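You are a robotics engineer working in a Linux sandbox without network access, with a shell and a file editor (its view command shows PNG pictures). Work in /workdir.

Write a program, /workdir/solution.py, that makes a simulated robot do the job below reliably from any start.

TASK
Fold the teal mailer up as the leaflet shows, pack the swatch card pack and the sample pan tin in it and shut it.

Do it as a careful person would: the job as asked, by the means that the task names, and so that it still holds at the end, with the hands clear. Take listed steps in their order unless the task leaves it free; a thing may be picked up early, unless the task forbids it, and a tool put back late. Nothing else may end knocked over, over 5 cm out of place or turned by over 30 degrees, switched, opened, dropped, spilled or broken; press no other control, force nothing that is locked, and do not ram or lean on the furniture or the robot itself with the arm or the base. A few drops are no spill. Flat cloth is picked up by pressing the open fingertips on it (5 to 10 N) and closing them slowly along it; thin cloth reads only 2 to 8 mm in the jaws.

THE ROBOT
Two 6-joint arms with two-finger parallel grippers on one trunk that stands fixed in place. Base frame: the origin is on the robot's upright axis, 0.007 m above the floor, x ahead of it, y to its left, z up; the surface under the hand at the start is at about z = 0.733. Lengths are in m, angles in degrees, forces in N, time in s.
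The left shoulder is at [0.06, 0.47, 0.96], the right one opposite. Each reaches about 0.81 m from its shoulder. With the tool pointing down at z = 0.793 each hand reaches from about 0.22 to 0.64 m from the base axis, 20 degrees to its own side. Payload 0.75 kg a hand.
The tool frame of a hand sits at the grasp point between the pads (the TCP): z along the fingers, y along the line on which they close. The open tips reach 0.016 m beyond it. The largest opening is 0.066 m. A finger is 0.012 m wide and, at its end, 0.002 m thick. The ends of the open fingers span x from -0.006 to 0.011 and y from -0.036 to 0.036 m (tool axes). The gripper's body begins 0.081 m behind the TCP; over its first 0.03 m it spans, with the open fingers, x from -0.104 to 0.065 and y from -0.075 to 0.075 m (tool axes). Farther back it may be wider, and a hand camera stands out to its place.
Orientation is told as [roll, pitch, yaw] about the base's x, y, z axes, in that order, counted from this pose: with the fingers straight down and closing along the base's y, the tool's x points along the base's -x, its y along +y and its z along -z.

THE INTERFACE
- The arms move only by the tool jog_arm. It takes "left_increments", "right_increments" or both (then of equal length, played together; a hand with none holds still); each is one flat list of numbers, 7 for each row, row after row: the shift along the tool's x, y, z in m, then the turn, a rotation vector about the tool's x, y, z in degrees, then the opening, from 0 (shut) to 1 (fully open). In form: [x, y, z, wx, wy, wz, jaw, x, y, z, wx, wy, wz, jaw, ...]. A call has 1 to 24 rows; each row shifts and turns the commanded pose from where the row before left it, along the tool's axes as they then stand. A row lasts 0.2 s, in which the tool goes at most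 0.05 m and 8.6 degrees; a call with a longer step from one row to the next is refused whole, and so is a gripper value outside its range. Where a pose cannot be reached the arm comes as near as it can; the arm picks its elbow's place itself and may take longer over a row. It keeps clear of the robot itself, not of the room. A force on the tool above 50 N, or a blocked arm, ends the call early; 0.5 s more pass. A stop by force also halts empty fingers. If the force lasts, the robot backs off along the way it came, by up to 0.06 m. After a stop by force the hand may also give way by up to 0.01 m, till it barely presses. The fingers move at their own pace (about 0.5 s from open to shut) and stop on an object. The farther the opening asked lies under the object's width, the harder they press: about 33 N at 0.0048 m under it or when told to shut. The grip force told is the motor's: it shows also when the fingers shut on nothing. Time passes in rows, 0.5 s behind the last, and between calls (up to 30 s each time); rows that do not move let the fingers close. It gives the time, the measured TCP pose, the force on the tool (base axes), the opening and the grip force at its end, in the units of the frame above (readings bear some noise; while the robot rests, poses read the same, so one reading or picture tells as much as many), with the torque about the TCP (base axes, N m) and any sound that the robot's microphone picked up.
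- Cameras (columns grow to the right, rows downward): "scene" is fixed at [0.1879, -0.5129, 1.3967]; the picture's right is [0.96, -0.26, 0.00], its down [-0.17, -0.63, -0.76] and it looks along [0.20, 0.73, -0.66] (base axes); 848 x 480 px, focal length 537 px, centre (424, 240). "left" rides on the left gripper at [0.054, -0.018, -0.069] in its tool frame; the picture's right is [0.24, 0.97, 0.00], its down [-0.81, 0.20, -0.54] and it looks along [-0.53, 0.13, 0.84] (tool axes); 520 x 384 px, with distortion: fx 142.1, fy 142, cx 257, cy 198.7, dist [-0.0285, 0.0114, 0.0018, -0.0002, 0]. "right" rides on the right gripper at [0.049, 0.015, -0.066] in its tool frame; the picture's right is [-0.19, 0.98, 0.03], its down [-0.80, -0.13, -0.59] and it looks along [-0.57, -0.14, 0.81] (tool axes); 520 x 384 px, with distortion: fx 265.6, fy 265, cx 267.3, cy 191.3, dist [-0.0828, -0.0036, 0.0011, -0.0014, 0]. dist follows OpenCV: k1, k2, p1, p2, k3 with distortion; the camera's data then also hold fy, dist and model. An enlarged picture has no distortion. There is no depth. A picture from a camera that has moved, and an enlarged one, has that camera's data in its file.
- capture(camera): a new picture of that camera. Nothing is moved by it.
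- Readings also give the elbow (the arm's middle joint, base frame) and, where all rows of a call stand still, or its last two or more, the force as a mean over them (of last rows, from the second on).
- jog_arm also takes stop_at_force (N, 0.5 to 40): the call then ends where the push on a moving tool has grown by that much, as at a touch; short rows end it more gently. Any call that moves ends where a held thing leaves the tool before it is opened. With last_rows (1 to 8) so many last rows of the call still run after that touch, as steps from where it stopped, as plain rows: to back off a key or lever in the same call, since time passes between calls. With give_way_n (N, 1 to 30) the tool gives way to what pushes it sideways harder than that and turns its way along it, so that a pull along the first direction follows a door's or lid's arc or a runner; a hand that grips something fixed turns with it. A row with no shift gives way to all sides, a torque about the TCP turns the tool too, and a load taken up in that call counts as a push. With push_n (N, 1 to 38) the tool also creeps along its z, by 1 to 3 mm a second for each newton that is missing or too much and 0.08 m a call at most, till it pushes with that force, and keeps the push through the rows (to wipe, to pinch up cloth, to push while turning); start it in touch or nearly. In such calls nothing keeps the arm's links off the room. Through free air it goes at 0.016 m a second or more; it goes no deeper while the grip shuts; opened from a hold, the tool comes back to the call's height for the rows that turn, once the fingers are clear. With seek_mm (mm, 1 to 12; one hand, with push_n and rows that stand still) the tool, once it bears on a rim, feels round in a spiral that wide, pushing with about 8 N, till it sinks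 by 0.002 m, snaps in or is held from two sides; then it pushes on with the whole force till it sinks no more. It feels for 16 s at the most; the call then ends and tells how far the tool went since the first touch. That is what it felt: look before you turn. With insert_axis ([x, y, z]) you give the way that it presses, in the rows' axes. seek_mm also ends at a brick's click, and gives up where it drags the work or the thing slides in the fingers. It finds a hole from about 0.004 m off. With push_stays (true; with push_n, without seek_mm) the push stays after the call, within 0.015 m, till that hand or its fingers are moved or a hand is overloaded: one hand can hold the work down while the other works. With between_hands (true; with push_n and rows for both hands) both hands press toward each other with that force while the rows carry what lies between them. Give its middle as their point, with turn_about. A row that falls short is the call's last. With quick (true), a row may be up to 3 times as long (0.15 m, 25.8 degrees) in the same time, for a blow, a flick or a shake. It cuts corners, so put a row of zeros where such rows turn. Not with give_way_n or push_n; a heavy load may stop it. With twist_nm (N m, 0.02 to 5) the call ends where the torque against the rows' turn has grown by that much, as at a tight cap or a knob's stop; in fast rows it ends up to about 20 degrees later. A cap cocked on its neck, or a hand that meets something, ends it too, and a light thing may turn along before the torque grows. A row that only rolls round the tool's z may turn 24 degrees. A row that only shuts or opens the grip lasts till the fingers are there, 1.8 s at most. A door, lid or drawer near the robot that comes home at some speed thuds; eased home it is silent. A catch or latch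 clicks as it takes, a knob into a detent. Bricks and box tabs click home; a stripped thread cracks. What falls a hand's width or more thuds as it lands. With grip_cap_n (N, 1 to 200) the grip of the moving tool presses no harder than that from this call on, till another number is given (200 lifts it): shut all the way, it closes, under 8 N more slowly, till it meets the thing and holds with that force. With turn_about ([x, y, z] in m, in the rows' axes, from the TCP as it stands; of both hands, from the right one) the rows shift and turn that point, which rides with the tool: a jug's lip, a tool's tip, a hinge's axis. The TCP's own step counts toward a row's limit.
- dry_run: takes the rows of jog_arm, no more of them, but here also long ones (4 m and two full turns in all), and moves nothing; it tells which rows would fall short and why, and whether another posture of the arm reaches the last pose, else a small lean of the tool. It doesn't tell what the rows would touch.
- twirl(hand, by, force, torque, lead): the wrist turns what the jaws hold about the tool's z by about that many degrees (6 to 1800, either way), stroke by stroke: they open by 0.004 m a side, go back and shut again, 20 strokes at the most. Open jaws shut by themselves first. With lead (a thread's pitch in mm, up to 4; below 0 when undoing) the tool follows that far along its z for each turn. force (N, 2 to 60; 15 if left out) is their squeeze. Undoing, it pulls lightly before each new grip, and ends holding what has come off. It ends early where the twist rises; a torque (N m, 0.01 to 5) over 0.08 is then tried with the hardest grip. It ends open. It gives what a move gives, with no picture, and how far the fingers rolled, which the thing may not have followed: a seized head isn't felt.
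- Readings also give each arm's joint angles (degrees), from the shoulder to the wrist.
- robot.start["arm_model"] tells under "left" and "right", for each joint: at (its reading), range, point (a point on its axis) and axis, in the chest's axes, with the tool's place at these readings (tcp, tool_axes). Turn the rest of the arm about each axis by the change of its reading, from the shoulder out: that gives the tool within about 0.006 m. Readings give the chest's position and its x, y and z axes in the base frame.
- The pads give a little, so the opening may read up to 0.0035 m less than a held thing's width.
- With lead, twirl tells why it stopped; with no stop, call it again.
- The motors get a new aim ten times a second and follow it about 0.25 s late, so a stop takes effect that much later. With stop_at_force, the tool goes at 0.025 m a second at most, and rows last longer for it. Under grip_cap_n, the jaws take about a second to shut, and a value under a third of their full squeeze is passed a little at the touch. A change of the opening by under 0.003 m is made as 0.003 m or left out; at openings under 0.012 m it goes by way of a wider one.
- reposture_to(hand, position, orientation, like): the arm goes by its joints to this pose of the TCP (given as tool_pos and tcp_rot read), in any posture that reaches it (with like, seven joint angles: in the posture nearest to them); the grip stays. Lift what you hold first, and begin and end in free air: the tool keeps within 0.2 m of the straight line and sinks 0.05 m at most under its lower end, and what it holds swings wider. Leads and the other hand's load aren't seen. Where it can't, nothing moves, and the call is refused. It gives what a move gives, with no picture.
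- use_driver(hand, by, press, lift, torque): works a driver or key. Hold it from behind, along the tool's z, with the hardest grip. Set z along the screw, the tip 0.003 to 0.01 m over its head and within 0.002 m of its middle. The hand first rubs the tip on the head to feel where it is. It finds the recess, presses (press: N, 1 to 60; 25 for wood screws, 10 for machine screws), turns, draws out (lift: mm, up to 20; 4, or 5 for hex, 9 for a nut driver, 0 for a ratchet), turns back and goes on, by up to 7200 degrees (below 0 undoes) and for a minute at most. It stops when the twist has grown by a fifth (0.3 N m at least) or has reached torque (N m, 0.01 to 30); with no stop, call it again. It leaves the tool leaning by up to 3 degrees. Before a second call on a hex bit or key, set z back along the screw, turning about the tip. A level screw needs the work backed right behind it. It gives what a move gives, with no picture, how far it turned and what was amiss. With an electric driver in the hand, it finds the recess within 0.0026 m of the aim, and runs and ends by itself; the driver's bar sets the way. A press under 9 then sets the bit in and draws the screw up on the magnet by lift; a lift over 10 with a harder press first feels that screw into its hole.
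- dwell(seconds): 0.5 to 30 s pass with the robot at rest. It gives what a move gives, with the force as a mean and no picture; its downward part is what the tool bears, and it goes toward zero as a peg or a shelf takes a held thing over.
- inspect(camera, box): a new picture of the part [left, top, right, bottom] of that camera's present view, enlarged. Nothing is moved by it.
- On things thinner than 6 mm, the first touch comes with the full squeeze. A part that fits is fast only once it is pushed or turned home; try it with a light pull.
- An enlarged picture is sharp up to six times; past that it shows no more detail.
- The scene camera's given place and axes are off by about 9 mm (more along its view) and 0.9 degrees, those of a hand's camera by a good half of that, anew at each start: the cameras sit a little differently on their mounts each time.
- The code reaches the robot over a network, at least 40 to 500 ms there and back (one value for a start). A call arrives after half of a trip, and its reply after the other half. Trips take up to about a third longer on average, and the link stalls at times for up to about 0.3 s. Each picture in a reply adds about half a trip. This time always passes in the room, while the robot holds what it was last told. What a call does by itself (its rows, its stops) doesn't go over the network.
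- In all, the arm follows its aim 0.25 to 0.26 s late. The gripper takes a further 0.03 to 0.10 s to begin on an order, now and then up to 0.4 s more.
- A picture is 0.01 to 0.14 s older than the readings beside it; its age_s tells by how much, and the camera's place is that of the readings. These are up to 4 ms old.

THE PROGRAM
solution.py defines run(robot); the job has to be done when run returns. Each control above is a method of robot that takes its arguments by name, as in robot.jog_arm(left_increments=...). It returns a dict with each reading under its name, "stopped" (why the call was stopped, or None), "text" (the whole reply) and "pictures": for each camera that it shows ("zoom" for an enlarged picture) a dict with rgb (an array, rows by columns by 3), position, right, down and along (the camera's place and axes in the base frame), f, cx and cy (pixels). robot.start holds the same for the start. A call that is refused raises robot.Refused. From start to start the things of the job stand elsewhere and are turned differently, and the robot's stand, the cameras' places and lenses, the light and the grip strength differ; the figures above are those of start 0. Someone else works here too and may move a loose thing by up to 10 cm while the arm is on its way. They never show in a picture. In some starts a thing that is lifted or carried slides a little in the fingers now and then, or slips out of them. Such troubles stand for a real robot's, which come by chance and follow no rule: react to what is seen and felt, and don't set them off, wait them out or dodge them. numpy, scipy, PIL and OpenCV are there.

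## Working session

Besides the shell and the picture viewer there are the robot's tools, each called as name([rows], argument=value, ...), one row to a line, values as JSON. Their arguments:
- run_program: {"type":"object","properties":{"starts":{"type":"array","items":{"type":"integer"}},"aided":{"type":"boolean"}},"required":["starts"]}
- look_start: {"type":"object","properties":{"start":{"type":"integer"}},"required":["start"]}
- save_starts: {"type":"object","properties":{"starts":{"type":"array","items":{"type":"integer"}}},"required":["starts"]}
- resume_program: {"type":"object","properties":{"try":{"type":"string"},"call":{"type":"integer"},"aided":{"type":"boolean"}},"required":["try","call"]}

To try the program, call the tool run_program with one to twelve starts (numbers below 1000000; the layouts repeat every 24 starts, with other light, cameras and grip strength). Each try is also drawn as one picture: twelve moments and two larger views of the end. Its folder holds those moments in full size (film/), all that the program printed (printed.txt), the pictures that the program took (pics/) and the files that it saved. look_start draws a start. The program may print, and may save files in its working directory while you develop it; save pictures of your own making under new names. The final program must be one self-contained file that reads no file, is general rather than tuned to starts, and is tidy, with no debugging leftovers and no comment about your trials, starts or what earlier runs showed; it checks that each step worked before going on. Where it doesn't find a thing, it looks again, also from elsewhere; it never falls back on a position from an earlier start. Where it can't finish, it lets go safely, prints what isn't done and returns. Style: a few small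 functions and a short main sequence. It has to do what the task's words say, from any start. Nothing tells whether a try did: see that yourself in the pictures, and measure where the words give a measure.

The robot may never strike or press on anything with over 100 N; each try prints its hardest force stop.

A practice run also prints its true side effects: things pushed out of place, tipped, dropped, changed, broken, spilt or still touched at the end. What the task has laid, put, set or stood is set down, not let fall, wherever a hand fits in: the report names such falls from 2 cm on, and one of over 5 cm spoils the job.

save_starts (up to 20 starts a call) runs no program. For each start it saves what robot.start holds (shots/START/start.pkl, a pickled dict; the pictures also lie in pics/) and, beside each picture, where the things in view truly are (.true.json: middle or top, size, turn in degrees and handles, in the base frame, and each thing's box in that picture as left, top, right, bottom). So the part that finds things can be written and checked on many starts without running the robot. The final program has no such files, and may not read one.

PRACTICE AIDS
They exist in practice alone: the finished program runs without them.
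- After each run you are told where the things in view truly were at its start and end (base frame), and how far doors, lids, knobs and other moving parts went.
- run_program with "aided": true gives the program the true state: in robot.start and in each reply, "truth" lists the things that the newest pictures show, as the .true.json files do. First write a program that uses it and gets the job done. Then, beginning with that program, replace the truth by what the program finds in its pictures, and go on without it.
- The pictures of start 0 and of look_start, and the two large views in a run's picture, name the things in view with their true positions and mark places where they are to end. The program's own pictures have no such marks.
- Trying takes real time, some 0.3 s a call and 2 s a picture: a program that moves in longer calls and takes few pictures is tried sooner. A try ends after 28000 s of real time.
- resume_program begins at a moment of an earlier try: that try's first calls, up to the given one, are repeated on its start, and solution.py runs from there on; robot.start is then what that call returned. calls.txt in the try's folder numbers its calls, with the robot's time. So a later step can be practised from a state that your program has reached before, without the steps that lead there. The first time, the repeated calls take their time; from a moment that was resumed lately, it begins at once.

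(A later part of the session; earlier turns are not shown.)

run_program(starts=[336001,360003,384004,408005,432006,456009,504011,528012,552013,576015,600017,624022])

```text
start 336001: the program ran to its end; ended at 2759 s after 949 calls; force stops 0; side effects: none; picture: runs/100_start336001/film.png
truly, at the start (base frame, m): teal mailer middle [0.429, -0.034, 0.733], turned 112.0 degrees; swatch card pack middle [0.364, -0.287, 0.74], turned -146.0 degrees; teal mailer inside top [0.426, -0.036, 0.735], turned 112.0 degrees; sample pan tin middle [0.34, 0.25, 0.741], turned -175.0 degrees; teal mailer left back ear middle [0.394, -0.159, 0.733], turned to 0.0 degrees (shut 90.0, open 0.0); teal mailer left lid wing middle [0.316, -0.181, 0.733], turned to 0.0 degrees (shut 90.0, open 0.0); teal mailer left outer wall middle [0.471, -0.139, 0.733], turned to -0.0 degrees (shut 90.0, open 0.0); teal mailer left wall top middle [0.484, -0.169, 0.733], turned to -0.0 degrees (shut 90.0, open 0.0); teal mailer left inner wall middle [0.495, -0.198, 0.733], turned to -0.0 degrees (shut 90.0, open 0.0); teal mailer back wall middle [0.354, -0.065, 0.733], turned to -0.0 degrees (shut 90.0, open 0.0); teal mailer lid middle [0.281, -0.094, 0.733], turned to -0.0 degrees (shut 90.0, open 0.0); teal mailer right wall top middle [0.375, 0.1, 0.733], turned to -0.0 degrees (shut 90.0, open 0.0); teal mailer right outer wall middle [0.387, 0.07, 0.733], turned to -0.0 degrees (shut 90.0, open 0.0); teal mailer right inner wall middle [0.363, 0.129, 0.733], turned to -0.0 degrees (shut 90.0, open 0.0); teal mailer right back ear middle [0.318, 0.031, 0.733], turned to 0.0 degrees (shut 90.0, open 0.0); teal mailer right front ear middle [0.464, 0.09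, 0.733], turned to -0.0 degrees (shut 90.0, open 0.0)
truly, at the end (base frame, m): teal mailer middle [0.378, 0.009, 0.733], turned -85.0 degrees; teal mailer inside top [0.382, 0.009, 0.735], turned -85.0 degrees; sample pan tin middle [0.384, -0.012, 0.744], turned 5.0 degrees; teal mailer left wall top middle [0.371, 0.089, 0.791], turned to 92.6 degrees (shut 90.0, open 0.0); teal mailer left outer wall middle [0.371, 0.092, 0.763], turned to 89.5 degrees (shut 90.0, open 0.0); teal mailer left front ear middle [0.342, 0.086, 0.761], turned to 89.4 degrees (shut 90.0, open 0.0); teal mailer right wall top middle [0.384, -0.071, 0.791], turned to 93.8 degrees (shut 90.0, open 0.0); teal mailer left inner wall middle [0.371, 0.085, 0.763], turned to 86.7 degrees (shut 90.0, open 0.0); teal mailer right front ear middle [0.355, -0.073, 0.761], turned to 89.4 degrees (shut 90.0, open 0.0); teal mailer right outer wall middle [0.384, -0.075, 0.763], turned to 89.5 degrees (shut 90.0, open 0.0); teal mailer right inner wall middle [0.384, -0.067, 0.763], turned to 85.4 degrees (shut 90.0, open 0.0); teal mailer right lid wing middle [0.384, -0.063, 0.768], turned to 88.9 degrees (shut 90.0, open 0.0)
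truly, parts that move: teal mailer left back ear turns from 90 (shut) to 0 (open) degrees: 0 at the start, -14.2 to 137.3 on the way, 89.4 at the end; teal mailer left lid wing turns from 90 (shut) to 0 (open) degrees: 0 at the start, 0 to 146.4 on the way, 88.9 at the end; teal mailer left outer wall turns from 90 (shut) to 0 (open) degrees: -0 at the start, -0 to 90.5 on the way, 89.5 at the end; teal mailer left wall top turns from 90 (shut) to 0 (open) degrees: -0 at the start, -0.1 to 98.8 on the way, 92.6 at the end; teal mailer left inner wall turns from 90 (shut) to 0 (open) degrees: -0 at the start, -0.2 to 110 on the way, 86.7 at the end; teal mailer back wall turns from 90 (shut) to 0 (open) degrees: -0 at the start, -0.2 to 91.3 on the way, 91.1 at the end; teal mailer lid turns from 90 (shut) to 0 (open) degrees: -0 at the start, -2.6 to 91.5 on the way, 91.5 at the end; teal mailer right wall top turns from 90 (shut) to 0 (open) degrees: -0 at the start, -0 to 97.5 on the way, 93.8 at the end

start 360003: the program ran to its end; ended at 2425 s after 742 calls; force stops 0; side effects: none; picture: runs/100_start360003/film.png
truly, at the start (base frame, m): teal mailer middle [0.466, -0.159, 0.736], turned -10.0 degrees; swatch card pack middle [0.287, -0.469, 0.744], turned -18.0 degrees; teal mailer inside top [0.467, -0.155, 0.738], turned -10.0 degrees; sample pan tin middle [0.455, 0.205, 0.743], turned -174.0 degrees; teal mailer left lid wing middle [0.402, 0.014, 0.736], turned to 0.0 degrees (shut 90.0, open 0.0); teal mailer left back ear middle [0.379, -0.064, 0.736], turned to 0.0 degrees (shut 90.0, open 0.0); teal mailer lid middle [0.494, -0.002, 0.736], turned to -0.0 degrees (shut 90.0, open 0.0); teal mailer left wall top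 middle [0.323, -0.134, 0.736], turned to -0.0 degrees (shut 90.0, open 0.0); teal mailer tuck flap middle [0.507, 0.072, 0.736], turned to -0.0 degrees (shut 90.0, open 0.0); teal mailer back wall middle [0.48, -0.08, 0.736], turned to -0.0 degrees (shut 90.0, open 0.0); teal mailer left outer wall middle [0.355, -0.14, 0.736], turned to -0.0 degrees (shut 90.0, open 0.0); teal mailer left inner wall middle [0.292, -0.129, 0.736], turned to -0.0 degrees (shut 90.0, open 0.0); teal mailer front wall middle [0.452, -0.238, 0.736], turned to 0.0 degrees (shut 90.0, open 0.0); teal mailer right lid wing middle [0.585, -0.018, 0.736], turned to 0.0 degrees (shut 90.0, open 0.0); teal mailer left front ear middle [0.351, -0.219, 0.736], turned to -0.0 degrees (shut 90.0, open 0.0); teal mailer right back ear middle [0.581, -0.099, 0.736], turned to 0.0 degrees (shut 90.0, open 0.0)
truly, at the end (base frame, m): teal mailer middle [0.39, 0.004, 0.736], turned -88.0 degrees; sample pan tin middle [0.395, -0.018, 0.746], turned -178.0 degrees; teal mailer left wall top middle [0.387, 0.084, 0.794], turned to 92.3 degrees (shut 90.0, open 0.0); teal mailer left outer wall middle [0.387, 0.088, 0.766], turned to 89.5 degrees (shut 90.0, open 0.0); teal mailer left lid wing middle [0.386, 0.077, 0.78], turned to 88.7 degrees (shut 90.0, open 0.0); teal mailer right wall top middle [0.392, -0.076, 0.794], turned to 90.5 degrees (shut 90.0, open 0.0); teal mailer right outer wall middle [0.392, -0.079, 0.766], turned to 89.5 degrees (shut 90.0, open 0.0); teal mailer right lid wing middle [0.39, -0.068, 0.78], turned to 88.9 degrees (shut 90.0, open 0.0); teal mailer right inner wall middle [0.392, -0.072, 0.766], turned to 88.8 degrees (shut 90.0, open 0.0)
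truly, parts that move: teal mailer left lid wing turns from 90 (shut) to 0 (open) degrees: 0 at the start, 0 to 150.1 on the way, 88.7 at the end; teal mailer left back ear turns from 90 (shut) to 0 (open) degrees: 0 at the start, -20.6 to 138 on the way, 89.4 at the end; teal mailer lid turns from 90 (shut) to 0 (open) degrees: -0 at the start, -3.2 to 82.3 on the way, 82.3 at the end; teal mailer left wall top turns from 90 (shut) to 0 (open) degrees: -0 at the start, -0.5 to 98.1 on the way, 92.3 at the end; teal mailer tuck flap turns from 90 (shut) to 0 (open) degrees: -0 at the start, -0 to 113.4 on the way, 96.1 at the end; teal mailer back wall turns from 90 (shut) to 0 (open) degrees: -0 at the start, -0 to 91.3 on the way, 90.4 at the end; teal mailer left outer wall turns from 90 (shut) to 0 (open) degrees: -0 at the start, -0 to 90.5 on the way, 89.5 at the end; teal mailer left inner wall turns from 90 (shut) to 0 (open) degrees: -0 at the start, -0 to 110.2 on the way, 87 at the end

start 384004: the program ran to its end; ended at 2439 s after 802 calls; force stops 0; side effects: none; picture: runs/100_start384004/film.png
truly, at the start (base frame, m): teal mailer middle [0.317, -0.022, 0.744], turned -102.0 degrees; swatch card pack middle [0.321, -0.299, 0.751], turned 167.0 degrees; teal mailer inside top [0.32, -0.023, 0.746], turned -102.0 degrees; sample pan tin middle [0.419, 0.239, 0.753], turned 152.0 degrees; teal mailer left wall top middle [0.346, 0.12, 0.744], turned to -0.0 degrees (shut 90.0, open 0.0); teal mailer left outer wall middle [0.339, 0.088, 0.744], turned to -0.0 degrees (shut 90.0, open 0.0); teal mailer left inner wall middle [0.352, 0.151, 0.744], turned to -0.0 degrees (shut 90.0, open 0.0); teal mailer left front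 ear middle [0.26, 0.094, 0.744], turned to -0.0 degrees (shut 90.0, open 0.0); teal mailer left back ear middle [0.415, 0.062, 0.744], turned to 0.0 degrees (shut 90.0, open 0.0); teal mailer front wall middle [0.238, -0.006, 0.744], turned to -0.0 degrees (shut 90.0, open 0.0); teal mailer right inner wall middle [0.281, -0.195, 0.744], turned to -0.0 degrees (shut 90.0, open 0.0); teal mailer back wall middle [0.396, -0.038, 0.744], turned to -0.0 degrees (shut 90.0, open 0.0); teal mailer right back ear middle [0.373, -0.138, 0.744], turned to 0.0 degrees (shut 90.0, open 0.0); teal mailer right wall top middle [0.287, -0.164, 0.744], turned to -0.0 degrees (shut 90.0, open 0.0); teal mailer left lid wing middle [0.492, 0.037, 0.744], turned to 0.0 degrees (shut 90.0, open 0.0); teal mailer right outer wall middle [0.294, -0.132, 0.744], turned to -0.0 degrees (shut 90.0, open 0.0)
truly, at the end (base frame, m): teal mailer middle [0.389, 0.004, 0.744], turned -84.0 degrees; swatch card pack middle [0.395, 0.028, 0.754], turned 2.0 degrees; teal mailer inside top [0.393, 0.005, 0.746], turned -84.0 degrees; sample pan tin middle [0.403, -0.03, 0.756], turned 11.0 degrees; teal mailer left wall top middle [0.38, 0.084, 0.802], turned to 91.9 degrees (shut 90.0, open 0.0); teal mailer right wall top middle [0.399, -0.076, 0.802], turned to 91.0 degrees (shut 90.0, open 0.0); teal mailer left outer wall middle [0.38, 0.087, 0.774], turned to 89.5 degrees (shut 90.0, open 0.0); teal mailer right front ear middle [0.369, -0.079, 0.772], turned to 89.4 degrees (shut 90.0, open 0.0); teal mailer left front ear middle [0.351, 0.08, 0.772], turned to 89.4 degrees (shut 90.0, open 0.0); teal mailer left inner wall middle [0.381, 0.08, 0.774], turned to 87.4 degrees (shut 90.0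, open 0.0); teal mailer right outer wall middle [0.399, -0.079, 0.774], turned to 89.5 degrees (shut 90.0, open 0.0); teal mailer right inner wall middle [0.398, -0.072, 0.774], turned to 88.3 degrees (shut 90.0, open 0.0); teal mailer right lid wing middle [0.399, -0.068, 0.779], turned to 88.9 degrees (shut 90.0, open 0.0)
truly, parts that move: teal mailer left wall top turns from 90 (shut) to 0 (open) degrees: -0 at the start, -0.1 to 99.1 on the way, 91.9 at the end; teal mailer left outer wall turns from 90 (shut) to 0 (open) degrees: -0 at the start, -0.1 to 90.5 on the way, 89.5 at the end; teal mailer left inner wall turns from 90 (shut) to 0 (open) degrees: -0 at the start, -0.2 to 109.9 on the way, 87.4 at the end; teal mailer left front ear turns from 90 (shut) to 0 (open) degrees: -0 at the start, -18.2 to 146.6 on the way, 89.4 at the end; teal mailer left back ear turns from 90 (shut) to 0 (open) degrees: 0 at the start, -16.1 to 140 on the way, 89.4 at the end; teal mailer front wall turns from 90 (shut) to 0 (open) degrees: -0 at the start, -0 to 142.6 on the way, 89.3 at the end; teal mailer right inner wall turns from 90 (shut) to 0 (open) degrees: -0 at the start, -0 to 110.1 on the way, 88.3 at the end; teal mailer back wall turns from 90 (shut) to 0 (open) degrees: -0 at the start, -0 to 91.3 on the way, 91.2 at the end

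start 408005: the program ran to its end; ended at 2513 s after 855 calls; force stops 0; side effects: none; picture: runs/100_start408005/film.png
truly, at the start (base frame, m): teal mailer middle [0.418, 0.159, 0.744], turned -21.0 degrees; swatch card pack middle [0.398, -0.148, 0.751], turned -90.0 degrees; teal mailer inside top [0.419, 0.163, 0.745], turned -21.0 degrees; sample pan tin middle [0.311, 0.341, 0.751], turned 154.0 degrees; teal mailer left front ear middle [0.294, 0.123, 0.744], turned to -0.0 degrees (shut 90.0, open 0.0); teal mailer front wall middle [0.389, 0.084, 0.744], turned to 0.0 degrees (shut 90.0, open 0.0); teal mailer left outer wall middle [0.313, 0.2, 0.744], turned to -0.0 degrees (shut 90.0, open 0.0); teal mailer right front ear middle [0.485, 0.048, 0.744], turned to -0.0 degrees (shut 90.0, open 0.0); teal mailer left wall top middle [0.283, 0.212, 0.744], turned to -0.0 degrees (shut 90.0, open 0.0); teal mailer left inner wall middle [0.254, 0.223, 0.744], turned to -0.0 degrees (shut 90.0, open 0.0); teal mailer right outer wall middle [0.523, 0.118, 0.744], turned to -0.0 degrees (shut 90.0, open 0.0); teal mailer left back ear middle [0.351, 0.27, 0.744], turned to 0.0 degrees (shut 90.0, open 0.0); teal mailer left lid wing middle [0.389, 0.342, 0.744], turned to 0.0 degrees (shut 90.0, open 0.0); teal mailer back wall middle [0.447, 0.234, 0.744], turned to -0.0 degrees (shut 90.0, open 0.0); teal mailer right wall top middle [0.553, 0.106, 0.744], turned to -0.0 degrees (shut 90.0, open 0.0); teal mailer lid middle [0.476, 0.308, 0.744], turned to -0.0 degrees (shut 90.0, open 0.0)
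truly, at the end (base frame, m): teal mailer middle [0.388, 0.007, 0.744], turned -89.0 degrees; swatch card pack middle [0.396, 0.03, 0.754], turned 179.0 degrees; teal mailer inside top [0.392, 0.008, 0.745], turned -89.0 degrees; sample pan tin middle [0.395, -0.019, 0.754], turned -1.0 degrees; teal mailer left wall top middle [0.386, 0.088, 0.802], turned to 90.9 degrees (shut 90.0, open 0.0); teal mailer left front ear middle [0.357, 0.087, 0.772], turned to 89.4 degrees (shut 90.0, open 0.0); teal mailer left outer wall middle [0.386, 0.091, 0.773], turned to 89.5 degrees (shut 90.0, open 0.0); teal mailer left inner wall middle [0.386, 0.084, 0.773], turned to 88.3 degrees (shut 90.0, open 0.0); teal mailer right wall top middle [0.389, -0.073, 0.802], turned to 89.9 degrees (shut 90.0, open 0.0); teal mailer right outer wall middle [0.389, -0.076, 0.773], turned to 89.5 degrees (shut 90.0, open 0.0); teal mailer right inner wall middle [0.389, -0.069, 0.774], turned to 89.4 degrees (shut 90.0, open 0.0); teal mailer right lid wing middle [0.39, -0.065, 0.778], turned to 89.4 degrees (shut 90.0, open 0.0)
truly, parts that move: teal mailer left front ear turns from 90 (shut) to 0 (open) degrees: -0 at the start, -17.7 to 149.8 on the way, 89.4 at the end; teal mailer front wall turns from 90 (shut) to 0 (open) degrees: 0 at the start, 0 to 142.3 on the way, 89.3 at the end; teal mailer left outer wall turns from 90 (shut) to 0 (open) degrees: -0 at the start, -0 to 90.5 on the way, 89.5 at the end; teal mailer right front ear turns from 90 (shut) to 0 (open) degrees: -0 at the start, -16.6 to 149.1 on the way, 89.4 at the end; teal mailer left wall top turns from 90 (shut) to 0 (open) degrees: -0 at the start, -0 to 96.8 on the way, 90.9 at the end; teal mailer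 left inner wall turns from 90 (shut) to 0 (open) degrees: -0 at the start, -0.1 to 110 on the way, 88.3 at the end; teal mailer right outer wall turns from 90 (shut) to 0 (open) degrees: -0 at the start, -2.8 to 90.9 on the way, 89.5 at the end; teal mailer left back ear turns from 90 (shut) to 0 (open) degrees: 0 at the start, -16 to 139.7 on the way, 89.4 at the end

start 432006: the program ran to its end; ended at 2296 s after 683 calls; force stops 0; side effects: none; picture: runs/100_start432006/film.png
truly, at the start (base frame, m): teal mailer middle [0.421, 0.002, 0.74], turned -146.0 degrees; swatch card pack middle [0.386, -0.286, 0.747], turned 35.0 degrees; teal mailer inside top [0.423, -0.001, 0.742], turned -146.0 degrees; sample pan tin middle [0.584, 0.253, 0.748], turned 148.0 degrees; teal mailer front wall middle [0.376, 0.069, 0.74], turned to 0.0 degrees (shut 90.0, open 0.0); teal mailer left front ear middle [0.462, 0.125, 0.74], turned to -0.0 degrees (shut 90.0, open 0.0); teal mailer right front ear middle [0.292, 0.011, 0.74], turned to -0.0 degrees (shut 90.0, open 0.0); teal mailer right inner wall middle [0.274, -0.096, 0.74], turned to -0.0 degrees (shut 90.0, open 0.0); teal mailer right wall top middle [0.3, -0.078, 0.74], turned to -0.0 degrees (shut 90.0, open 0.0); teal mailer right outer wall middle [0.327, -0.06, 0.74], turned to -0.0 degrees (shut 90.0, open 0.0); teal mailer right back ear middle [0.379, -0.121, 0.74], turned to 0.0 degrees (shut 90.0, open 0.0); teal mailer left outer wall middle [0.514, 0.065, 0.74], turned to -0.0 degrees (shut 90.0, open 0.0); teal mailer right lid wing middle [0.432, -0.183, 0.74], turned to 0.0 degrees (shut 90.0, open 0.0); teal mailer left wall top middle [0.541, 0.082, 0.74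], turned to -0.0 degrees (shut 90.0, open 0.0); teal mailer back wall middle [0.466, -0.065, 0.74], turned to -0.0 degrees (shut 90.0, open 0.0); teal mailer left inner wall middle [0.567, 0.1, 0.74], turned to -0.0 degrees (shut 90.0, open 0.0)
truly, at the end (base frame, m): teal mailer middle [0.385, 0.0, 0.74], turned -91.0 degrees; swatch card pack middle [0.394, 0.038, 0.75], turned 177.0 degrees; teal mailer inside top [0.389, -0.001, 0.742], turned -91.0 degrees; sample pan tin middle [0.393, -0.023, 0.751], turned 179.0 degrees; teal mailer left wall top middle [0.387, 0.08, 0.798], turned to 94.0 degrees (shut 90.0, open 0.0); teal mailer right wall top middle [0.384, -0.081, 0.798], turned to 93.5 degrees (shut 90.0, open 0.0); teal mailer left front ear middle [0.358, 0.08, 0.768], turned to 89.4 degrees (shut 90.0, open 0.0); teal mailer left outer wall middle [0.387, 0.083, 0.77], turned to 89.5 degrees (shut 90.0, open 0.0); teal mailer right outer wall middle [0.384, -0.084, 0.77], turned to 89.5 degrees (shut 90.0, open 0.0); teal mailer left inner wall middle [0.387, 0.076, 0.77], turned to 85.3 degrees (shut 90.0, open 0.0); teal mailer right inner wall middle [0.384, -0.077, 0.77], turned to 85.8 degrees (shut 90.0, open 0.0); teal mailer right lid wing middle [0.385, -0.073, 0.775], turned to 89.6 degrees (shut 90.0, open 0.0)
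truly, parts that move: teal mailer front wall turns from 90 (shut) to 0 (open) degrees: 0 at the start, 0 to 144.1 on the way, 89.3 at the end; teal mailer left front ear turns from 90 (shut) to 0 (open) degrees: -0 at the start, -20.3 to 151.1 on the way, 89.4 at the end; teal mailer right front ear turns from 90 (shut) to 0 (open) degrees: -0 at the start, -21.5 to 144.7 on the way, 89.4 at the end; teal mailer right inner wall turns from 90 (shut) to 0 (open) degrees: -0 at the start, -0 to 110.2 on the way, 85.8 at the end; teal mailer right wall top turns from 90 (shut) to 0 (open) degrees: -0 at the start, -0 to 94.8 on the way, 93.5 at the end; teal mailer right outer wall turns from 90 (shut) to 0 (open) degrees: -0 at the start, -0.1 to 90.5 on the way, 89.5 at the end; teal mailer right back ear turns from 90 (shut) to 0 (open) degrees: 0 at the start, -21.2 to 143.2 on the way, 89.4 at the end; teal mailer left outer wall turns from 90 (shut) to 0 (open) degrees: -0 at the start, -0.1 to 90.5 on the way, 89.5 at the end

start 456009: the program ran to its end; ended at 2487 s after 868 calls; force stops 1, the hardest at 60 N; side effects: none; picture: runs/100_start456009/film.png
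truly, at the start (base frame, m): teal mailer middle [0.313, 0.028, 0.74], turned -107.0 degrees; swatch card pack middle [0.209, -0.367, 0.747], turned 87.0 degrees; teal mailer inside top [0.317, 0.027, 0.742], turned -107.0 degrees; sample pan tin middle [0.442, 0.247, 0.749], turned -177.0 degrees; teal mailer left wall top middle [0.354, 0.167, 0.74], turned to -0.0 degrees (shut 90.0, open 0.0); teal mailer left inner wall middle [0.364, 0.197, 0.74], turned to -0.0 degrees (shut 90.0, open 0.0); teal mailer left outer wall middle [0.345, 0.136, 0.74], turned to -0.0 degrees (shut 90.0, open 0.0); teal mailer left back ear middle [0.418, 0.103, 0.74], turned to 0.0 degrees (shut 90.0, open 0.0); teal mailer left front ear middle [0.267, 0.149, 0.74], turned to -0.0 degrees (shut 90.0, open 0.0); teal mailer left lid wing middle [0.493, 0.071, 0.74], turned to 0.0 degrees (shut 90.0, open 0.0); teal mailer back wall middle [0.39, 0.005, 0.74], turned to -0.0 degrees (shut 90.0, open 0.0); teal mailer right back ear middle [0.359, -0.093, 0.74], turned to 0.0 degrees (shut 90.0, open 0.0); teal mailer right wall top middle [0.271, -0.111, 0.74], turned to -0.0 degrees (shut 90.0, open 0.0); teal mailer right outer wall middle [0.281, -0.08, 0.74], turned to -0.0 degrees (shut 90.0, open 0.0); teal mailer right inner wall middle [0.262, -0.141, 0.74], turned to -0.0 degrees (shut 90.0, open 0.0); teal mailer front wall middle [0.236, 0.051, 0.74], turned to 0.0 degrees (shut 90.0, open 0.0)
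truly, at the end (base frame, m): teal mailer middle [0.382, 0.001, 0.74], turned -86.0 degrees; swatch card pack middle [0.383, 0.026, 0.75], turned -178.0 degrees; teal mailer inside top [0.386, 0.002, 0.742], turned -86.0 degrees; sample pan tin middle [0.388, -0.027, 0.752], turned 3.0 degrees; teal mailer left wall top middle [0.376, 0.081, 0.798], turned to 93.8 degrees (shut 90.0, open 0.0); teal mailer right wall top middle [0.388, -0.079, 0.799], turned to 90.0 degrees (shut 90.0, open 0.0); teal mailer left outer wall middle [0.375, 0.085, 0.77], turned to 89.5 degrees (shut 90.0, open 0.0); teal mailer left front ear middle [0.346, 0.079, 0.768], turned to 89.4 degrees (shut 90.0, open 0.0); teal mailer left inner wall middle [0.376, 0.078, 0.77], turned to 85.4 degrees (shut 90.0, open 0.0); teal mailer right outer wall middle [0.388, -0.082, 0.77], turned to 89.5 degrees (shut 90.0, open 0.0); teal mailer right inner wall middle [0.387, -0.075, 0.77], turned to 89.3 degrees (shut 90.0, open 0.0); teal mailer right lid wing middle [0.388, -0.07, 0.775], turned to 89.5 degrees (shut 90.0, open 0.0)
truly, parts that move: teal mailer left wall top turns from 90 (shut) to 0 (open) degrees: -0 at the start, -0 to 99 on the way, 93.8 at the end; teal mailer left inner wall turns from 90 (shut) to 0 (open) degrees: -0 at the start, -0.1 to 109.6 on the way, 85.4 at the end; teal mailer left outer wall turns from 90 (shut) to 0 (open) degrees: -0 at the start, -0 to 90.5 on the way, 89.5 at the end; teal mailer left back ear turns from 90 (shut) to 0 (open) degrees: 0 at the start, -19.3 to 136.6 on the way, 89.4 at the end; teal mailer left front ear turns from 90 (shut) to 0 (open) degrees: -0 at the start, -20.1 to 147.3 on the way, 89.4 at the end; teal mailer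 left lid wing turns from 90 (shut) to 0 (open) degrees: 0 at the start, 0 to 150.8 on the way, 90.2 at the end; teal mailer back wall turns from 90 (shut) to 0 (open) degrees: -0 at the start, -0 to 91.3 on the way, 91.2 at the end; teal mailer right back ear turns from 90 (shut) to 0 (open) degrees: 0 at the start, -20.8 to 145.2 on the way, 89.4 at the end

start 504011: the program ran to its end; ended at 2233 s after 709 calls; force stops 0; side effects: none; picture: runs/100_start504011/film.png
truly, at the start (base frame, m): teal mailer middle [0.347, 0.007, 0.736], turned -50.0 degrees; swatch card pack middle [0.304, -0.307, 0.743], turned 139.0 degrees; teal mailer inside top [0.35, 0.01, 0.738], turned -50.0 degrees; sample pan tin middle [0.467, 0.321, 0.743], turned 150.0 degrees; teal mailer left lid wing middle [0.409, 0.182, 0.736], turned to 0.0 degrees (shut 90.0, open 0.0); teal mailer left back ear middle [0.341, 0.136, 0.736], turned to 0.0 degrees (shut 90.0, open 0.0); teal mailer lid middle [0.469, 0.11, 0.736], turned to -0.0 degrees (shut 90.0, open 0.0); teal mailer back wall middle [0.409, 0.059, 0.736], turned to -0.0 degrees (shut 90.0, open 0.0); teal mailer left outer wall middle [0.274, 0.093, 0.736], turned to -0.0 degrees (shut 90.0, open 0.0); teal mailer tuck flap middle [0.526, 0.159, 0.736], turned to -0.0 degrees (shut 90.0, open 0.0); teal mailer left wall top middle [0.253, 0.118, 0.736], turned to -0.0 degrees (shut 90.0, open 0.0); teal mailer right front ear middle [0.353, -0.122, 0.736], turned to -0.0 degrees (shut 90.0, open 0.0); teal mailer left inner wall middle [0.233, 0.142, 0.736], turned to -0.0 degrees (shut 90.0, open 0.0); teal mailer right lid wing middle [0.529, 0.04, 0.736], turned to 0.0 degrees (shut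 90.0, open 0.0); teal mailer right back ear middle [0.474, -0.02, 0.736], turned to 0.0 degrees (shut 90.0, open 0.0); teal mailer front wall middle [0.286, -0.045, 0.736], turned to 0.0 degrees (shut 90.0, open 0.0)
truly, at the end (base frame, m): teal mailer middle [0.379, -0.007, 0.736], turned -87.0 degrees; teal mailer left wall top middle [0.375, 0.073, 0.794], turned to 92.5 degrees (shut 90.0, open 0.0); teal mailer right wall top middle [0.383, -0.088, 0.794], turned to 94.1 degrees (shut 90.0, open 0.0); teal mailer right front ear middle [0.354, -0.089, 0.764], turned to 89.4 degrees (shut 90.0, open 0.0); teal mailer left outer wall middle [0.375, 0.076, 0.766], turned to 89.5 degrees (shut 90.0, open 0.0); teal mailer left front ear middle [0.346, 0.071, 0.764], turned to 89.4 degrees (shut 90.0, open 0.0); teal mailer right outer wall middle [0.383, -0.091, 0.766], turned to 89.5 degrees (shut 90.0, open 0.0); teal mailer left inner wall middle [0.375, 0.069, 0.766], turned to 86.7 degrees (shut 90.0, open 0.0); teal mailer right inner wall middle [0.383, -0.084, 0.766], turned to 85.2 degrees (shut 90.0, open 0.0); teal mailer right lid wing middle [0.384, -0.079, 0.771], turned to 89.4 degrees (shut 90.0, open 0.0)
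truly, parts that move: teal mailer left lid wing turns from 90 (shut) to 0 (open) degrees: 0 at the start, 0 to 148.9 on the way, 88.9 at the end; teal mailer left back ear turns from 90 (shut) to 0 (open) degrees: 0 at the start, -18.6 to 135.1 on the way, 89.4 at the end; teal mailer lid turns from 90 (shut) to 0 (open) degrees: -0 at the start, -3.1 to 91.5 on the way, 91.5 at the end; teal mailer back wall turns from 90 (shut) to 0 (open) degrees: -0 at the start, -0.1 to 91.3 on the way, 91.1 at the end; teal mailer left outer wall turns from 90 (shut) to 0 (open) degrees: -0 at the start, -0.1 to 90.4 on the way, 89.5 at the end; teal mailer tuck flap turns from 90 (shut) to 0 (open) degrees: -0 at the start, -0 to 113.1 on the way, 88 at the end; teal mailer left wall top turns from 90 (shut) to 0 (open) degrees: -0 at the start, -0 to 98.4 on the way, 92.5 at the end; teal mailer right front ear turns from 90 (shut) to 0 (open) degrees: -0 at the start, -21.3 to 150.8 on the way, 89.4 at the end

start 528012: the program ran to its end; ended at 2396 s after 783 calls; force stops 0; side effects: none; picture: runs/100_start528012/film.png
truly, at the start (base frame, m): teal mailer middle [0.404, -0.061, 0.743], turned -32.0 degrees; swatch card pack middle [0.39, -0.317, 0.749], turned 164.0 degrees; teal mailer inside top [0.406, -0.057, 0.744], turned -32.0 degrees; sample pan tin middle [0.368, 0.288, 0.75], turned -149.0 degrees; teal mailer front wall middle [0.361, -0.129, 0.743], turned to 0.0 degrees (shut 90.0, open 0.0); teal mailer right front ear middle [0.449, -0.182, 0.743], turned to -0.0 degrees (shut 90.0, open 0.0); teal mailer left back ear middle [0.359, 0.06, 0.743], turned to 0.0 degrees (shut 90.0, open 0.0); teal mailer left lid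 wing middle [0.41, 0.124, 0.743], turned to 0.0 degrees (shut 90.0, open 0.0); teal mailer left wall top middle [0.281, 0.016, 0.743], turned to -0.0 degrees (shut 90.0, open 0.0); teal mailer left outer wall middle [0.309, -0.001, 0.743], turned to -0.0 degrees (shut 90.0, open 0.0); teal mailer left inner wall middle [0.255, 0.033, 0.743], turned to -0.0 degrees (shut 90.0, open 0.0); teal mailer left front ear middle [0.275, -0.074, 0.743], turned to -0.0 degrees (shut 90.0, open 0.0); teal mailer right outer wall middle [0.499, -0.121, 0.743], turned to -0.0 degrees (shut 90.0, open 0.0); teal mailer back wall middle [0.447, 0.007, 0.743], turned to -0.0 degrees (shut 90.0, open 0.0); teal mailer lid middle [0.489, 0.074, 0.743], turned to -0.0 degrees (shut 90.0, open 0.0); teal mailer right wall top middle [0.527, -0.138, 0.743], turned to -0.0 degrees (shut 90.0, open 0.0)
truly, at the end (base frame, m): teal mailer middle [0.387, 0.0, 0.743], turned -86.0 degrees; swatch card pack middle [0.389, 0.041, 0.752], turned -5.0 degrees; teal mailer inside top [0.391, 0.001, 0.744], turned -86.0 degrees; sample pan tin middle [0.397, -0.021, 0.753], turned 4.0 degrees; teal mailer left wall top middle [0.381, 0.08, 0.801], turned to 91.4 degrees (shut 90.0, open 0.0); teal mailer right wall top middle [0.393, -0.079, 0.801], turned to 93.7 degrees (shut 90.0, open 0.0); teal mailer left outer wall middle [0.381, 0.084, 0.772], turned to 89.5 degrees (shut 90.0, open 0.0); teal mailer left front ear middle [0.352, 0.078, 0.771], turned to 89.4 degrees (shut 90.0, open 0.0); teal mailer right front ear middle [0.364, -0.082, 0.771], turned to 89.4 degrees (shut 90.0, open 0.0); teal mailer left inner wall middle [0.381, 0.077, 0.772], turned to 87.9 degrees (shut 90.0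, open 0.0); teal mailer right outer wall middle [0.393, -0.083, 0.772], turned to 89.5 degrees (shut 90.0, open 0.0); teal mailer right inner wall middle [0.393, -0.076, 0.772], turned to 85.6 degrees (shut 90.0, open 0.0); teal mailer right lid wing middle [0.393, -0.072, 0.777], turned to 89.0 degrees (shut 90.0, open 0.0)
truly, parts that move: teal mailer front wall turns from 90 (shut) to 0 (open) degrees: 0 at the start, 0 to 144.4 on the way, 89.3 at the end; teal mailer right front ear turns from 90 (shut) to 0 (open) degrees: -0 at the start, -22.2 to 149.8 on the way, 89.4 at the end; teal mailer left back ear turns from 90 (shut) to 0 (open) degrees: 0 at the start, -20.1 to 138.7 on the way, 89.4 at the end; teal mailer left lid wing turns from 90 (shut) to 0 (open) degrees: 0 at the start, 0 to 150 on the way, 88.9 at the end; teal mailer left wall top turns from 90 (shut) to 0 (open) degrees: -0 at the start, -0 to 98.2 on the way, 91.4 at the end; teal mailer left outer wall turns from 90 (shut) to 0 (open) degrees: -0 at the start, -0.1 to 90.5 on the way, 89.5 at the end; teal mailer left inner wall turns from 90 (shut) to 0 (open) degrees: -0 at the start, -0 to 110.2 on the way, 87.9 at the end; teal mailer left front ear turns from 90 (shut) to 0 (open) degrees: -0 at the start, -20.9 to 148 on the way, 89.4 at the end

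start 552013: the program ran to its end; ended at 2570 s after 799 calls; force stops 0; side effects: none; picture: runs/100_start552013/film.png
truly, at the start (base frame, m): teal mailer middle [0.416, -0.055, 0.75], turned 125.0 degrees; swatch card pack middle [0.423, -0.324, 0.758], turned 131.0 degrees; teal mailer inside top [0.413, -0.057, 0.752], turned 125.0 degrees; sample pan tin middle [0.407, 0.246, 0.758], turned 146.0 degrees; teal mailer right wall top middle [0.332, 0.063, 0.75], turned to -0.0 degrees (shut 90.0, open 0.0); teal mailer right outer wall middle [0.351, 0.037, 0.75], turned to -0.0 degrees (shut 90.0, open 0.0); teal mailer right inner wall middle [0.314, 0.089, 0.75], turned to -0.0 degrees (shut 90.0, open 0.0); teal mailer right front ear middle [0.422, 0.074, 0.75], turned to -0.0 degrees (shut 90.0, open 0.0); teal mailer right back ear middle [0.292, -0.017, 0.75], turned to 0.0 degrees (shut 90.0, open 0.0); teal mailer left back ear middle [0.411, -0.184, 0.75], turned to 0.0 degrees (shut 90.0, open 0.0); teal mailer left lid wing middle [0.339, -0.223, 0.75], turned to 0.0 degrees (shut 90.0, open 0.0); teal mailer back wall middle [0.35, -0.101, 0.75], turned to -0.0 degrees (shut 90.0, open 0.0); teal mailer lid middle [0.286, -0.147, 0.75], turned to -0.0 degrees (shut 90.0, open 0.0); teal mailer front wall middle [0.482, -0.009, 0.75], turned to 0.0 degrees (shut 90.0, open 0.0); teal mailer left outer wall middle [0.481, -0.147, 0.75], turned to -0.0 degrees (shut 90.0, open 0.0); teal mailer left wall top middle [0.5, -0.173, 0.75], turned to -0.0 degrees (shut 90.0, open 0.0)
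truly, at the end (base frame, m): teal mailer middle [0.381, -0.001, 0.75], turned -87.0 degrees; sample pan tin middle [0.387, -0.022, 0.761], turned -178.0 degrees; teal mailer left wall top middle [0.377, 0.079, 0.808], turned to 93.8 degrees (shut 90.0, open 0.0); teal mailer right wall top middle [0.385, -0.081, 0.808], turned to 93.7 degrees (shut 90.0, open 0.0); teal mailer right front ear middle [0.355, -0.082, 0.778], turned to 89.4 degrees (shut 90.0, open 0.0); teal mailer left front ear middle [0.348, 0.078, 0.778], turned to 89.4 degrees (shut 90.0, open 0.0); teal mailer left outer wall middle [0.377, 0.083, 0.78], turned to 89.5 degrees (shut 90.0, open 0.0); teal mailer right outer wall middle [0.385, -0.084, 0.78], turned to 89.5 degrees (shut 90.0, open 0.0); teal mailer left inner wall middle [0.377, 0.076, 0.78], turned to 85.4 degrees (shut 90.0, open 0.0); teal mailer left lid wing middle [0.379, 0.071, 0.785], turned to 89.7 degrees (shut 90.0, open 0.0); teal mailer right inner wall middle [0.385, -0.077, 0.78], turned to 85.6 degrees (shut 90.0, open 0.0); teal mailer right lid wing middle [0.386, -0.073, 0.785], turned to 89.5 degrees (shut 90.0, open 0.0)
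truly, parts that move: teal mailer right wall top turns from 90 (shut) to 0 (open) degrees: -0 at the start, -0 to 95 on the way, 93.7 at the end; teal mailer right outer wall turns from 90 (shut) to 0 (open) degrees: -0 at the start, -0.1 to 90.6 on the way, 89.5 at the end; teal mailer right inner wall turns from 90 (shut) to 0 (open) degrees: -0 at the start, -0.1 to 110.7 on the way, 85.6 at the end; teal mailer right front ear turns from 90 (shut) to 0 (open) degrees: -0 at the start, -22.3 to 148.7 on the way, 89.4 at the end; teal mailer right back ear turns from 90 (shut) to 0 (open) degrees: 0 at the start, -21.9 to 145.6 on the way, 89.5 at the end; teal mailer left back ear turns from 90 (shut) to 0 (open) degrees: 0 at the start, -20.5 to 134.8 on the way, 89.4 at the end; teal mailer left lid wing turns from 90 (shut) to 0 (open) degrees: 0 at the start, 0 to 150.3 on the way, 89.7 at the end; teal mailer back wall turns from 90 (shut) to 0 (open) degrees: -0 at the start, -0 to 91.3 on the way, 91.1 at the end

start 576015: the program ran to its end; ended at 2892 s after 895 calls; force stops 0; side effects: none; picture: runs/100_start576015/film.png
truly, at the start (base frame, m): teal mailer middle [0.45, 0.2, 0.738], turned 157.0 degrees; swatch card pack middle [0.374, -0.191, 0.745], turned 132.0 degrees; teal mailer inside top [0.448, 0.196, 0.739], turned 157.0 degrees; sample pan tin middle [0.542, 0.359, 0.745], turned 69.0 degrees; teal mailer right front ear middle [0.386, 0.312, 0.738], turned to -0.0 degrees (shut 90.0, open 0.0); teal mailer right wall top middle [0.316, 0.256, 0.738], turned to -0.0 degrees (shut 90.0, open 0.0); teal mailer right outer wall middle [0.346, 0.243, 0.738], turned to -0.0 degrees (shut 90.0, open 0.0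); teal mailer right inner wall middle [0.287, 0.268, 0.738], turned to -0.0 degrees (shut 90.0, open 0.0); teal mailer front wall middle [0.481, 0.274, 0.738], turned to 0.0 degrees (shut 90.0, open 0.0); teal mailer tuck flap middle [0.359, -0.016, 0.738], turned to -0.0 degrees (shut 90.0, open 0.0); teal mailer right back ear middle [0.325, 0.167, 0.738], turned to 0.0 degrees (shut 90.0, open 0.0); teal mailer right lid wing middle [0.302, 0.089, 0.738], turned to 0.0 degrees (shut 90.0, open 0.0); teal mailer lid middle [0.388, 0.053, 0.738], turned to -0.0 degrees (shut 90.0, open 0.0); teal mailer back wall middle [0.418, 0.125, 0.738], turned to -0.0 degrees (shut 90.0, open 0.0); teal mailer left lid wing middle [0.473, 0.016, 0.738], turned to 0.0 degrees (shut 90.0, open 0.0); teal mailer left front ear middle [0.575, 0.233, 0.738], turned to -0.0 degrees (shut 90.0, open 0.0)
truly, at the end (base frame, m): teal mailer middle [0.386, 0.008, 0.738], turned -86.0 degrees; swatch card pack middle [0.389, 0.046, 0.748], turned 176.0 degrees; teal mailer inside top [0.39, 0.008, 0.739], turned -86.0 degrees; sample pan tin middle [0.393, -0.015, 0.748], turned 4.0 degrees; teal mailer left wall top middle [0.38, 0.088, 0.796], turned to 91.5 degrees (shut 90.0, open 0.0); teal mailer right wall top middle [0.391, -0.072, 0.796], turned to 93.8 degrees (shut 90.0, open 0.0); teal mailer left outer wall middle [0.38, 0.091, 0.767], turned to 89.5 degrees (shut 90.0, open 0.0); teal mailer left front ear middle [0.351, 0.086, 0.766], turned to 89.4 degrees (shut 90.0, open 0.0); teal mailer left inner wall middle [0.38, 0.084, 0.768], turned to 87.7 degrees (shut 90.0, open 0.0); teal mailer right outer wall middle [0.391, -0.075, 0.767], turned to 89.5 degrees (shut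 90.0, open 0.0); teal mailer right inner wall middle [0.391, -0.068, 0.767], turned to 85.5 degrees (shut 90.0, open 0.0); teal mailer right lid wing middle [0.392, -0.064, 0.773], turned to 89.1 degrees (shut 90.0, open 0.0)
truly, parts that move: teal mailer right front ear turns from 90 (shut) to 0 (open) degrees: -0 at the start, -16.5 to 148.5 on the way, 89.4 at the end; teal mailer right wall top turns from 90 (shut) to 0 (open) degrees: -0 at the start, -0 to 94.1 on the way, 93.8 at the end; teal mailer right outer wall turns from 90 (shut) to 0 (open) degrees: -0 at the start, -0.1 to 90.6 on the way, 89.5 at the end; teal mailer right inner wall turns from 90 (shut) to 0 (open) degrees: -0 at the start, -0 to 110.5 on the way, 85.5 at the end; teal mailer front wall turns from 90 (shut) to 0 (open) degrees: 0 at the start, 0 to 142 on the way, 89.3 at the end; teal mailer tuck flap turns from 90 (shut) to 0 (open) degrees: -0 at the start, -0 to 113.7 on the way, 88 at the end; teal mailer right back ear turns from 90 (shut) to 0 (open) degrees: 0 at the start, -14.8 to 145.2 on the way, 89.4 at the end; teal mailer right lid wing turns from 90 (shut) to 0 (open) degrees: 0 at the start, 0 to 149.2 on the way, 89.1 at the end

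start 600017: the program ran to its end; ended at 2347 s after 713 calls; force stops 0; side effects: none; picture: runs/100_start600017/film.png
truly, at the start (base frame, m): teal mailer middle [0.454, -0.091, 0.738], turned -4.0 degrees; swatch card pack middle [0.304, -0.348, 0.745], turned 139.0 degrees; teal mailer inside top [0.454, -0.087, 0.74], turned -4.0 degrees; sample pan tin middle [0.338, 0.183, 0.745], turned -141.0 degrees; teal mailer left lid wing middle [0.372, 0.075, 0.738], turned to 0.0 degrees (shut 90.0, open 0.0); teal mailer left back ear middle [0.357, -0.005, 0.738], turned to 0.0 degrees (shut 90.0, open 0.0); teal mailer lid middle [0.465, 0.068, 0.738], turned to -0.0 degrees (shut 90.0, open 0.0); teal mailer back wall middle [0.459, -0.01, 0.738], turned to -0.0 degrees (shut 90.0, open 0.0); teal mailer tuck flap middle [0.47, 0.143, 0.738], turned to -0.0 degrees (shut 90.0, open 0.0); teal mailer left outer wall middle [0.341, -0.083, 0.738], turned to -0.0 degrees (shut 90.0, open 0.0); teal mailer left wall top middle [0.309, -0.08, 0.738], turned to -0.0 degrees (shut 90.0, open 0.0); teal mailer left inner wall middle [0.278, -0.078, 0.738], turned to -0.0 degrees (shut 90.0, open 0.0); teal mailer left front ear middle [0.346, -0.162, 0.738], turned to -0.0 degrees (shut 90.0, open 0.0); teal mailer right lid wing middle [0.558, 0.062, 0.738], turned to 0.0 degrees (shut 90.0, open 0.0); teal mailer front wall middle [0.448, -0.171, 0.738], turned to 0.0 degrees (shut 90.0, open 0.0); teal mailer right back ear middle [0.561, -0.019, 0.738], turned to 0.0 degrees (shut 90.0, open 0.0)
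truly, at the end (base frame, m): teal mailer middle [0.376, 0.003, 0.738], turned -87.0 degrees; swatch card pack middle [0.378, 0.044, 0.748], turned 1.0 degrees; teal mailer inside top [0.38, 0.003, 0.74], turned -87.0 degrees; sample pan tin middle [0.386, -0.02, 0.748], turned 2.0 degrees; teal mailer left wall top middle [0.371, 0.083, 0.796], turned to 92.2 degrees (shut 90.0, open 0.0); teal mailer right wall top middle [0.38, -0.078, 0.796], turned to 93.4 degrees (shut 90.0, open 0.0); teal mailer left outer wall middle [0.371, 0.086, 0.767], turned to 89.5 degrees (shut 90.0, open 0.0); teal mailer left front ear middle [0.342, 0.081, 0.766], turned to 89.4 degrees (shut 90.0, open 0.0); teal mailer left inner wall middle [0.372, 0.079, 0.768], turned to 87.1 degrees (shut 90.0, open 0.0); teal mailer right outer wall middle [0.38, -0.081, 0.767], turned to 89.5 degrees (shut 90.0, open 0.0); teal mailer right inner wall middle [0.379, -0.074, 0.768], turned to 85.8 degrees (shut 90.0, open 0.0); teal mailer right lid wing middle [0.38, -0.069, 0.773], turned to 89.5 degrees (shut 90.0, open 0.0)
truly, parts that move: teal mailer left lid wing turns from 90 (shut) to 0 (open) degrees: 0 at the start, 0 to 150.2 on the way, 89.6 at the end; teal mailer left back ear turns from 90 (shut) to 0 (open) degrees: 0 at the start, -20.9 to 138.1 on the way, 89.4 at the end; teal mailer lid turns from 90 (shut) to 0 (open) degrees: -0 at the start, -3.6 to 91.5 on the way, 91.5 at the end; teal mailer back wall turns from 90 (shut) to 0 (open) degrees: -0 at the start, -0 to 91.3 on the way, 91.2 at the end; teal mailer tuck flap turns from 90 (shut) to 0 (open) degrees: -0 at the start, -0 to 112.4 on the way, 88 at the end; teal mailer left outer wall turns from 90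 (shut) to 0 (open) degrees: -0 at the start, -0 to 90.5 on the way, 89.5 at the end; teal mailer left wall top turns from 90 (shut) to 0 (open) degrees: -0 at the start, -0 to 98.3 on the way, 92.2 at the end; teal mailer left inner wall turns from 90 (shut) to 0 (open) degrees: -0 at the start, -0.1 to 109.9 on the way, 87.1 at the end

start 624022: the program ran to its end; ended at 2368 s after 751 calls; force stops 0; side effects: none; picture: runs/100_start624022/film.png
truly, at the start (base frame, m): teal mailer middle [0.37, -0.116, 0.744], turned -130.0 degrees; swatch card pack middle [0.356, -0.379, 0.752], turned -155.0 degrees; teal mailer inside top [0.373, -0.119, 0.745], turned -130.0 degrees; sample pan tin middle [0.35, 0.231, 0.752], turned 51.0 degrees; teal mailer left front ear middle [0.375, 0.013, 0.744], turned to -0.0 degrees (shut 90.0, open 0.0); teal mailer right lid wing middle [0.431, -0.291, 0.744], turned to 0.0 degrees (shut 90.0, open 0.0); teal mailer tuck flap middle [0.549, -0.268, 0.744], turned to -0.0 degrees (shut 90.0, open 0.0); teal mailer front wall middle [0.308, -0.065, 0.744], turned to 0.0 degrees (shut 90.0, open 0.0); teal mailer left wall top middle [0.463, -0.006, 0.744], turned to -0.0 degrees (shut 90.0, open 0.0); teal mailer left outer wall middle [0.442, -0.031, 0.744], turned to -0.0 degrees (shut 90.0, open 0.0); teal mailer left inner wall middle [0.484, 0.018, 0.744], turned to -0.0 degrees (shut 90.0, open 0.0); teal mailer lid middle [0.491, -0.22, 0.744], turned to -0.0 degrees (shut 90.0, open 0.0); teal mailer right back ear middle [0.364, -0.246, 0.744], turned to 0.0 degrees (shut 90.0, open 0.0); teal mailer back wall middle [0.431, -0.169, 0.744], turned to -0.0 degrees (shut 90.0, open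 0.0); teal mailer left back ear middle [0.496, -0.089, 0.744], turned to 0.0 degrees (shut 90.0, open 0.0); teal mailer left lid wing middle [0.552, -0.149, 0.744], turned to 0.0 degrees (shut 90.0, open 0.0)
truly, at the end (base frame, m): teal mailer middle [0.374, 0.003, 0.744], turned -90.0 degrees; swatch card pack middle [0.38, 0.041, 0.755], turned -8.0 degrees; sample pan tin middle [0.378, -0.019, 0.755], turned 179.0 degrees; teal mailer left wall top middle [0.374, 0.083, 0.802], turned to 93.9 degrees (shut 90.0, open 0.0); teal mailer right wall top middle [0.373, -0.078, 0.802], turned to 93.4 degrees (shut 90.0, open 0.0); teal mailer left front ear middle [0.344, 0.083, 0.772], turned to 89.4 degrees (shut 90.0, open 0.0); teal mailer left outer wall middle [0.374, 0.086, 0.773], turned to 89.5 degrees (shut 90.0, open 0.0); teal mailer left inner wall middle [0.374, 0.079, 0.773], turned to 85.4 degrees (shut 90.0, open 0.0); teal mailer left lid wing middle [0.375, 0.075, 0.779], turned to 89.1 degrees (shut 90.0, open 0.0); teal mailer right front ear middle [0.344, -0.077, 0.772], turned to 89.4 degrees (shut 90.0, open 0.0); teal mailer right outer wall middle [0.373, -0.081, 0.773], turned to 89.5 degrees (shut 90.0, open 0.0); teal mailer right inner wall middle [0.373, -0.074, 0.773], turned to 85.9 degrees (shut 90.0, open 0.0); teal mailer right lid wing middle [0.374, -0.07, 0.779], turned to 88.9 degrees (shut 90.0, open 0.0)
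truly, parts that move: teal mailer left front ear turns from 90 (shut) to 0 (open) degrees: -0 at the start, -22.2 to 148.7 on the way, 89.4 at the end; teal mailer right lid wing turns from 90 (shut) to 0 (open) degrees: 0 at the start, 0 to 150.3 on the way, 88.9 at the end; teal mailer tuck flap turns from 90 (shut) to 0 (open) degrees: -0 at the start, -0.3 to 113.6 on the way, 88.2 at the end; teal mailer front wall turns from 90 (shut) to 0 (open) degrees: 0 at the start, 0 to 145.1 on the way, 89.1 at the end; teal mailer left wall top turns from 90 (shut) to 0 (open) degrees: -0 at the start, -0 to 99 on the way, 93.9 at the end; teal mailer left outer wall turns from 90 (shut) to 0 (open) degrees: -0 at the start, -0 to 90.5 on the way, 89.5 at the end; teal mailer left inner wall turns from 90 (shut) to 0 (open) degrees: -0 at the start, -0 to 110.3 on the way, 85.4 at the end; teal mailer lid turns from 90 (shut) to 0 (open) degrees: -0 at the start, -4 to 91.3 on the way, 91.3 at the end
```

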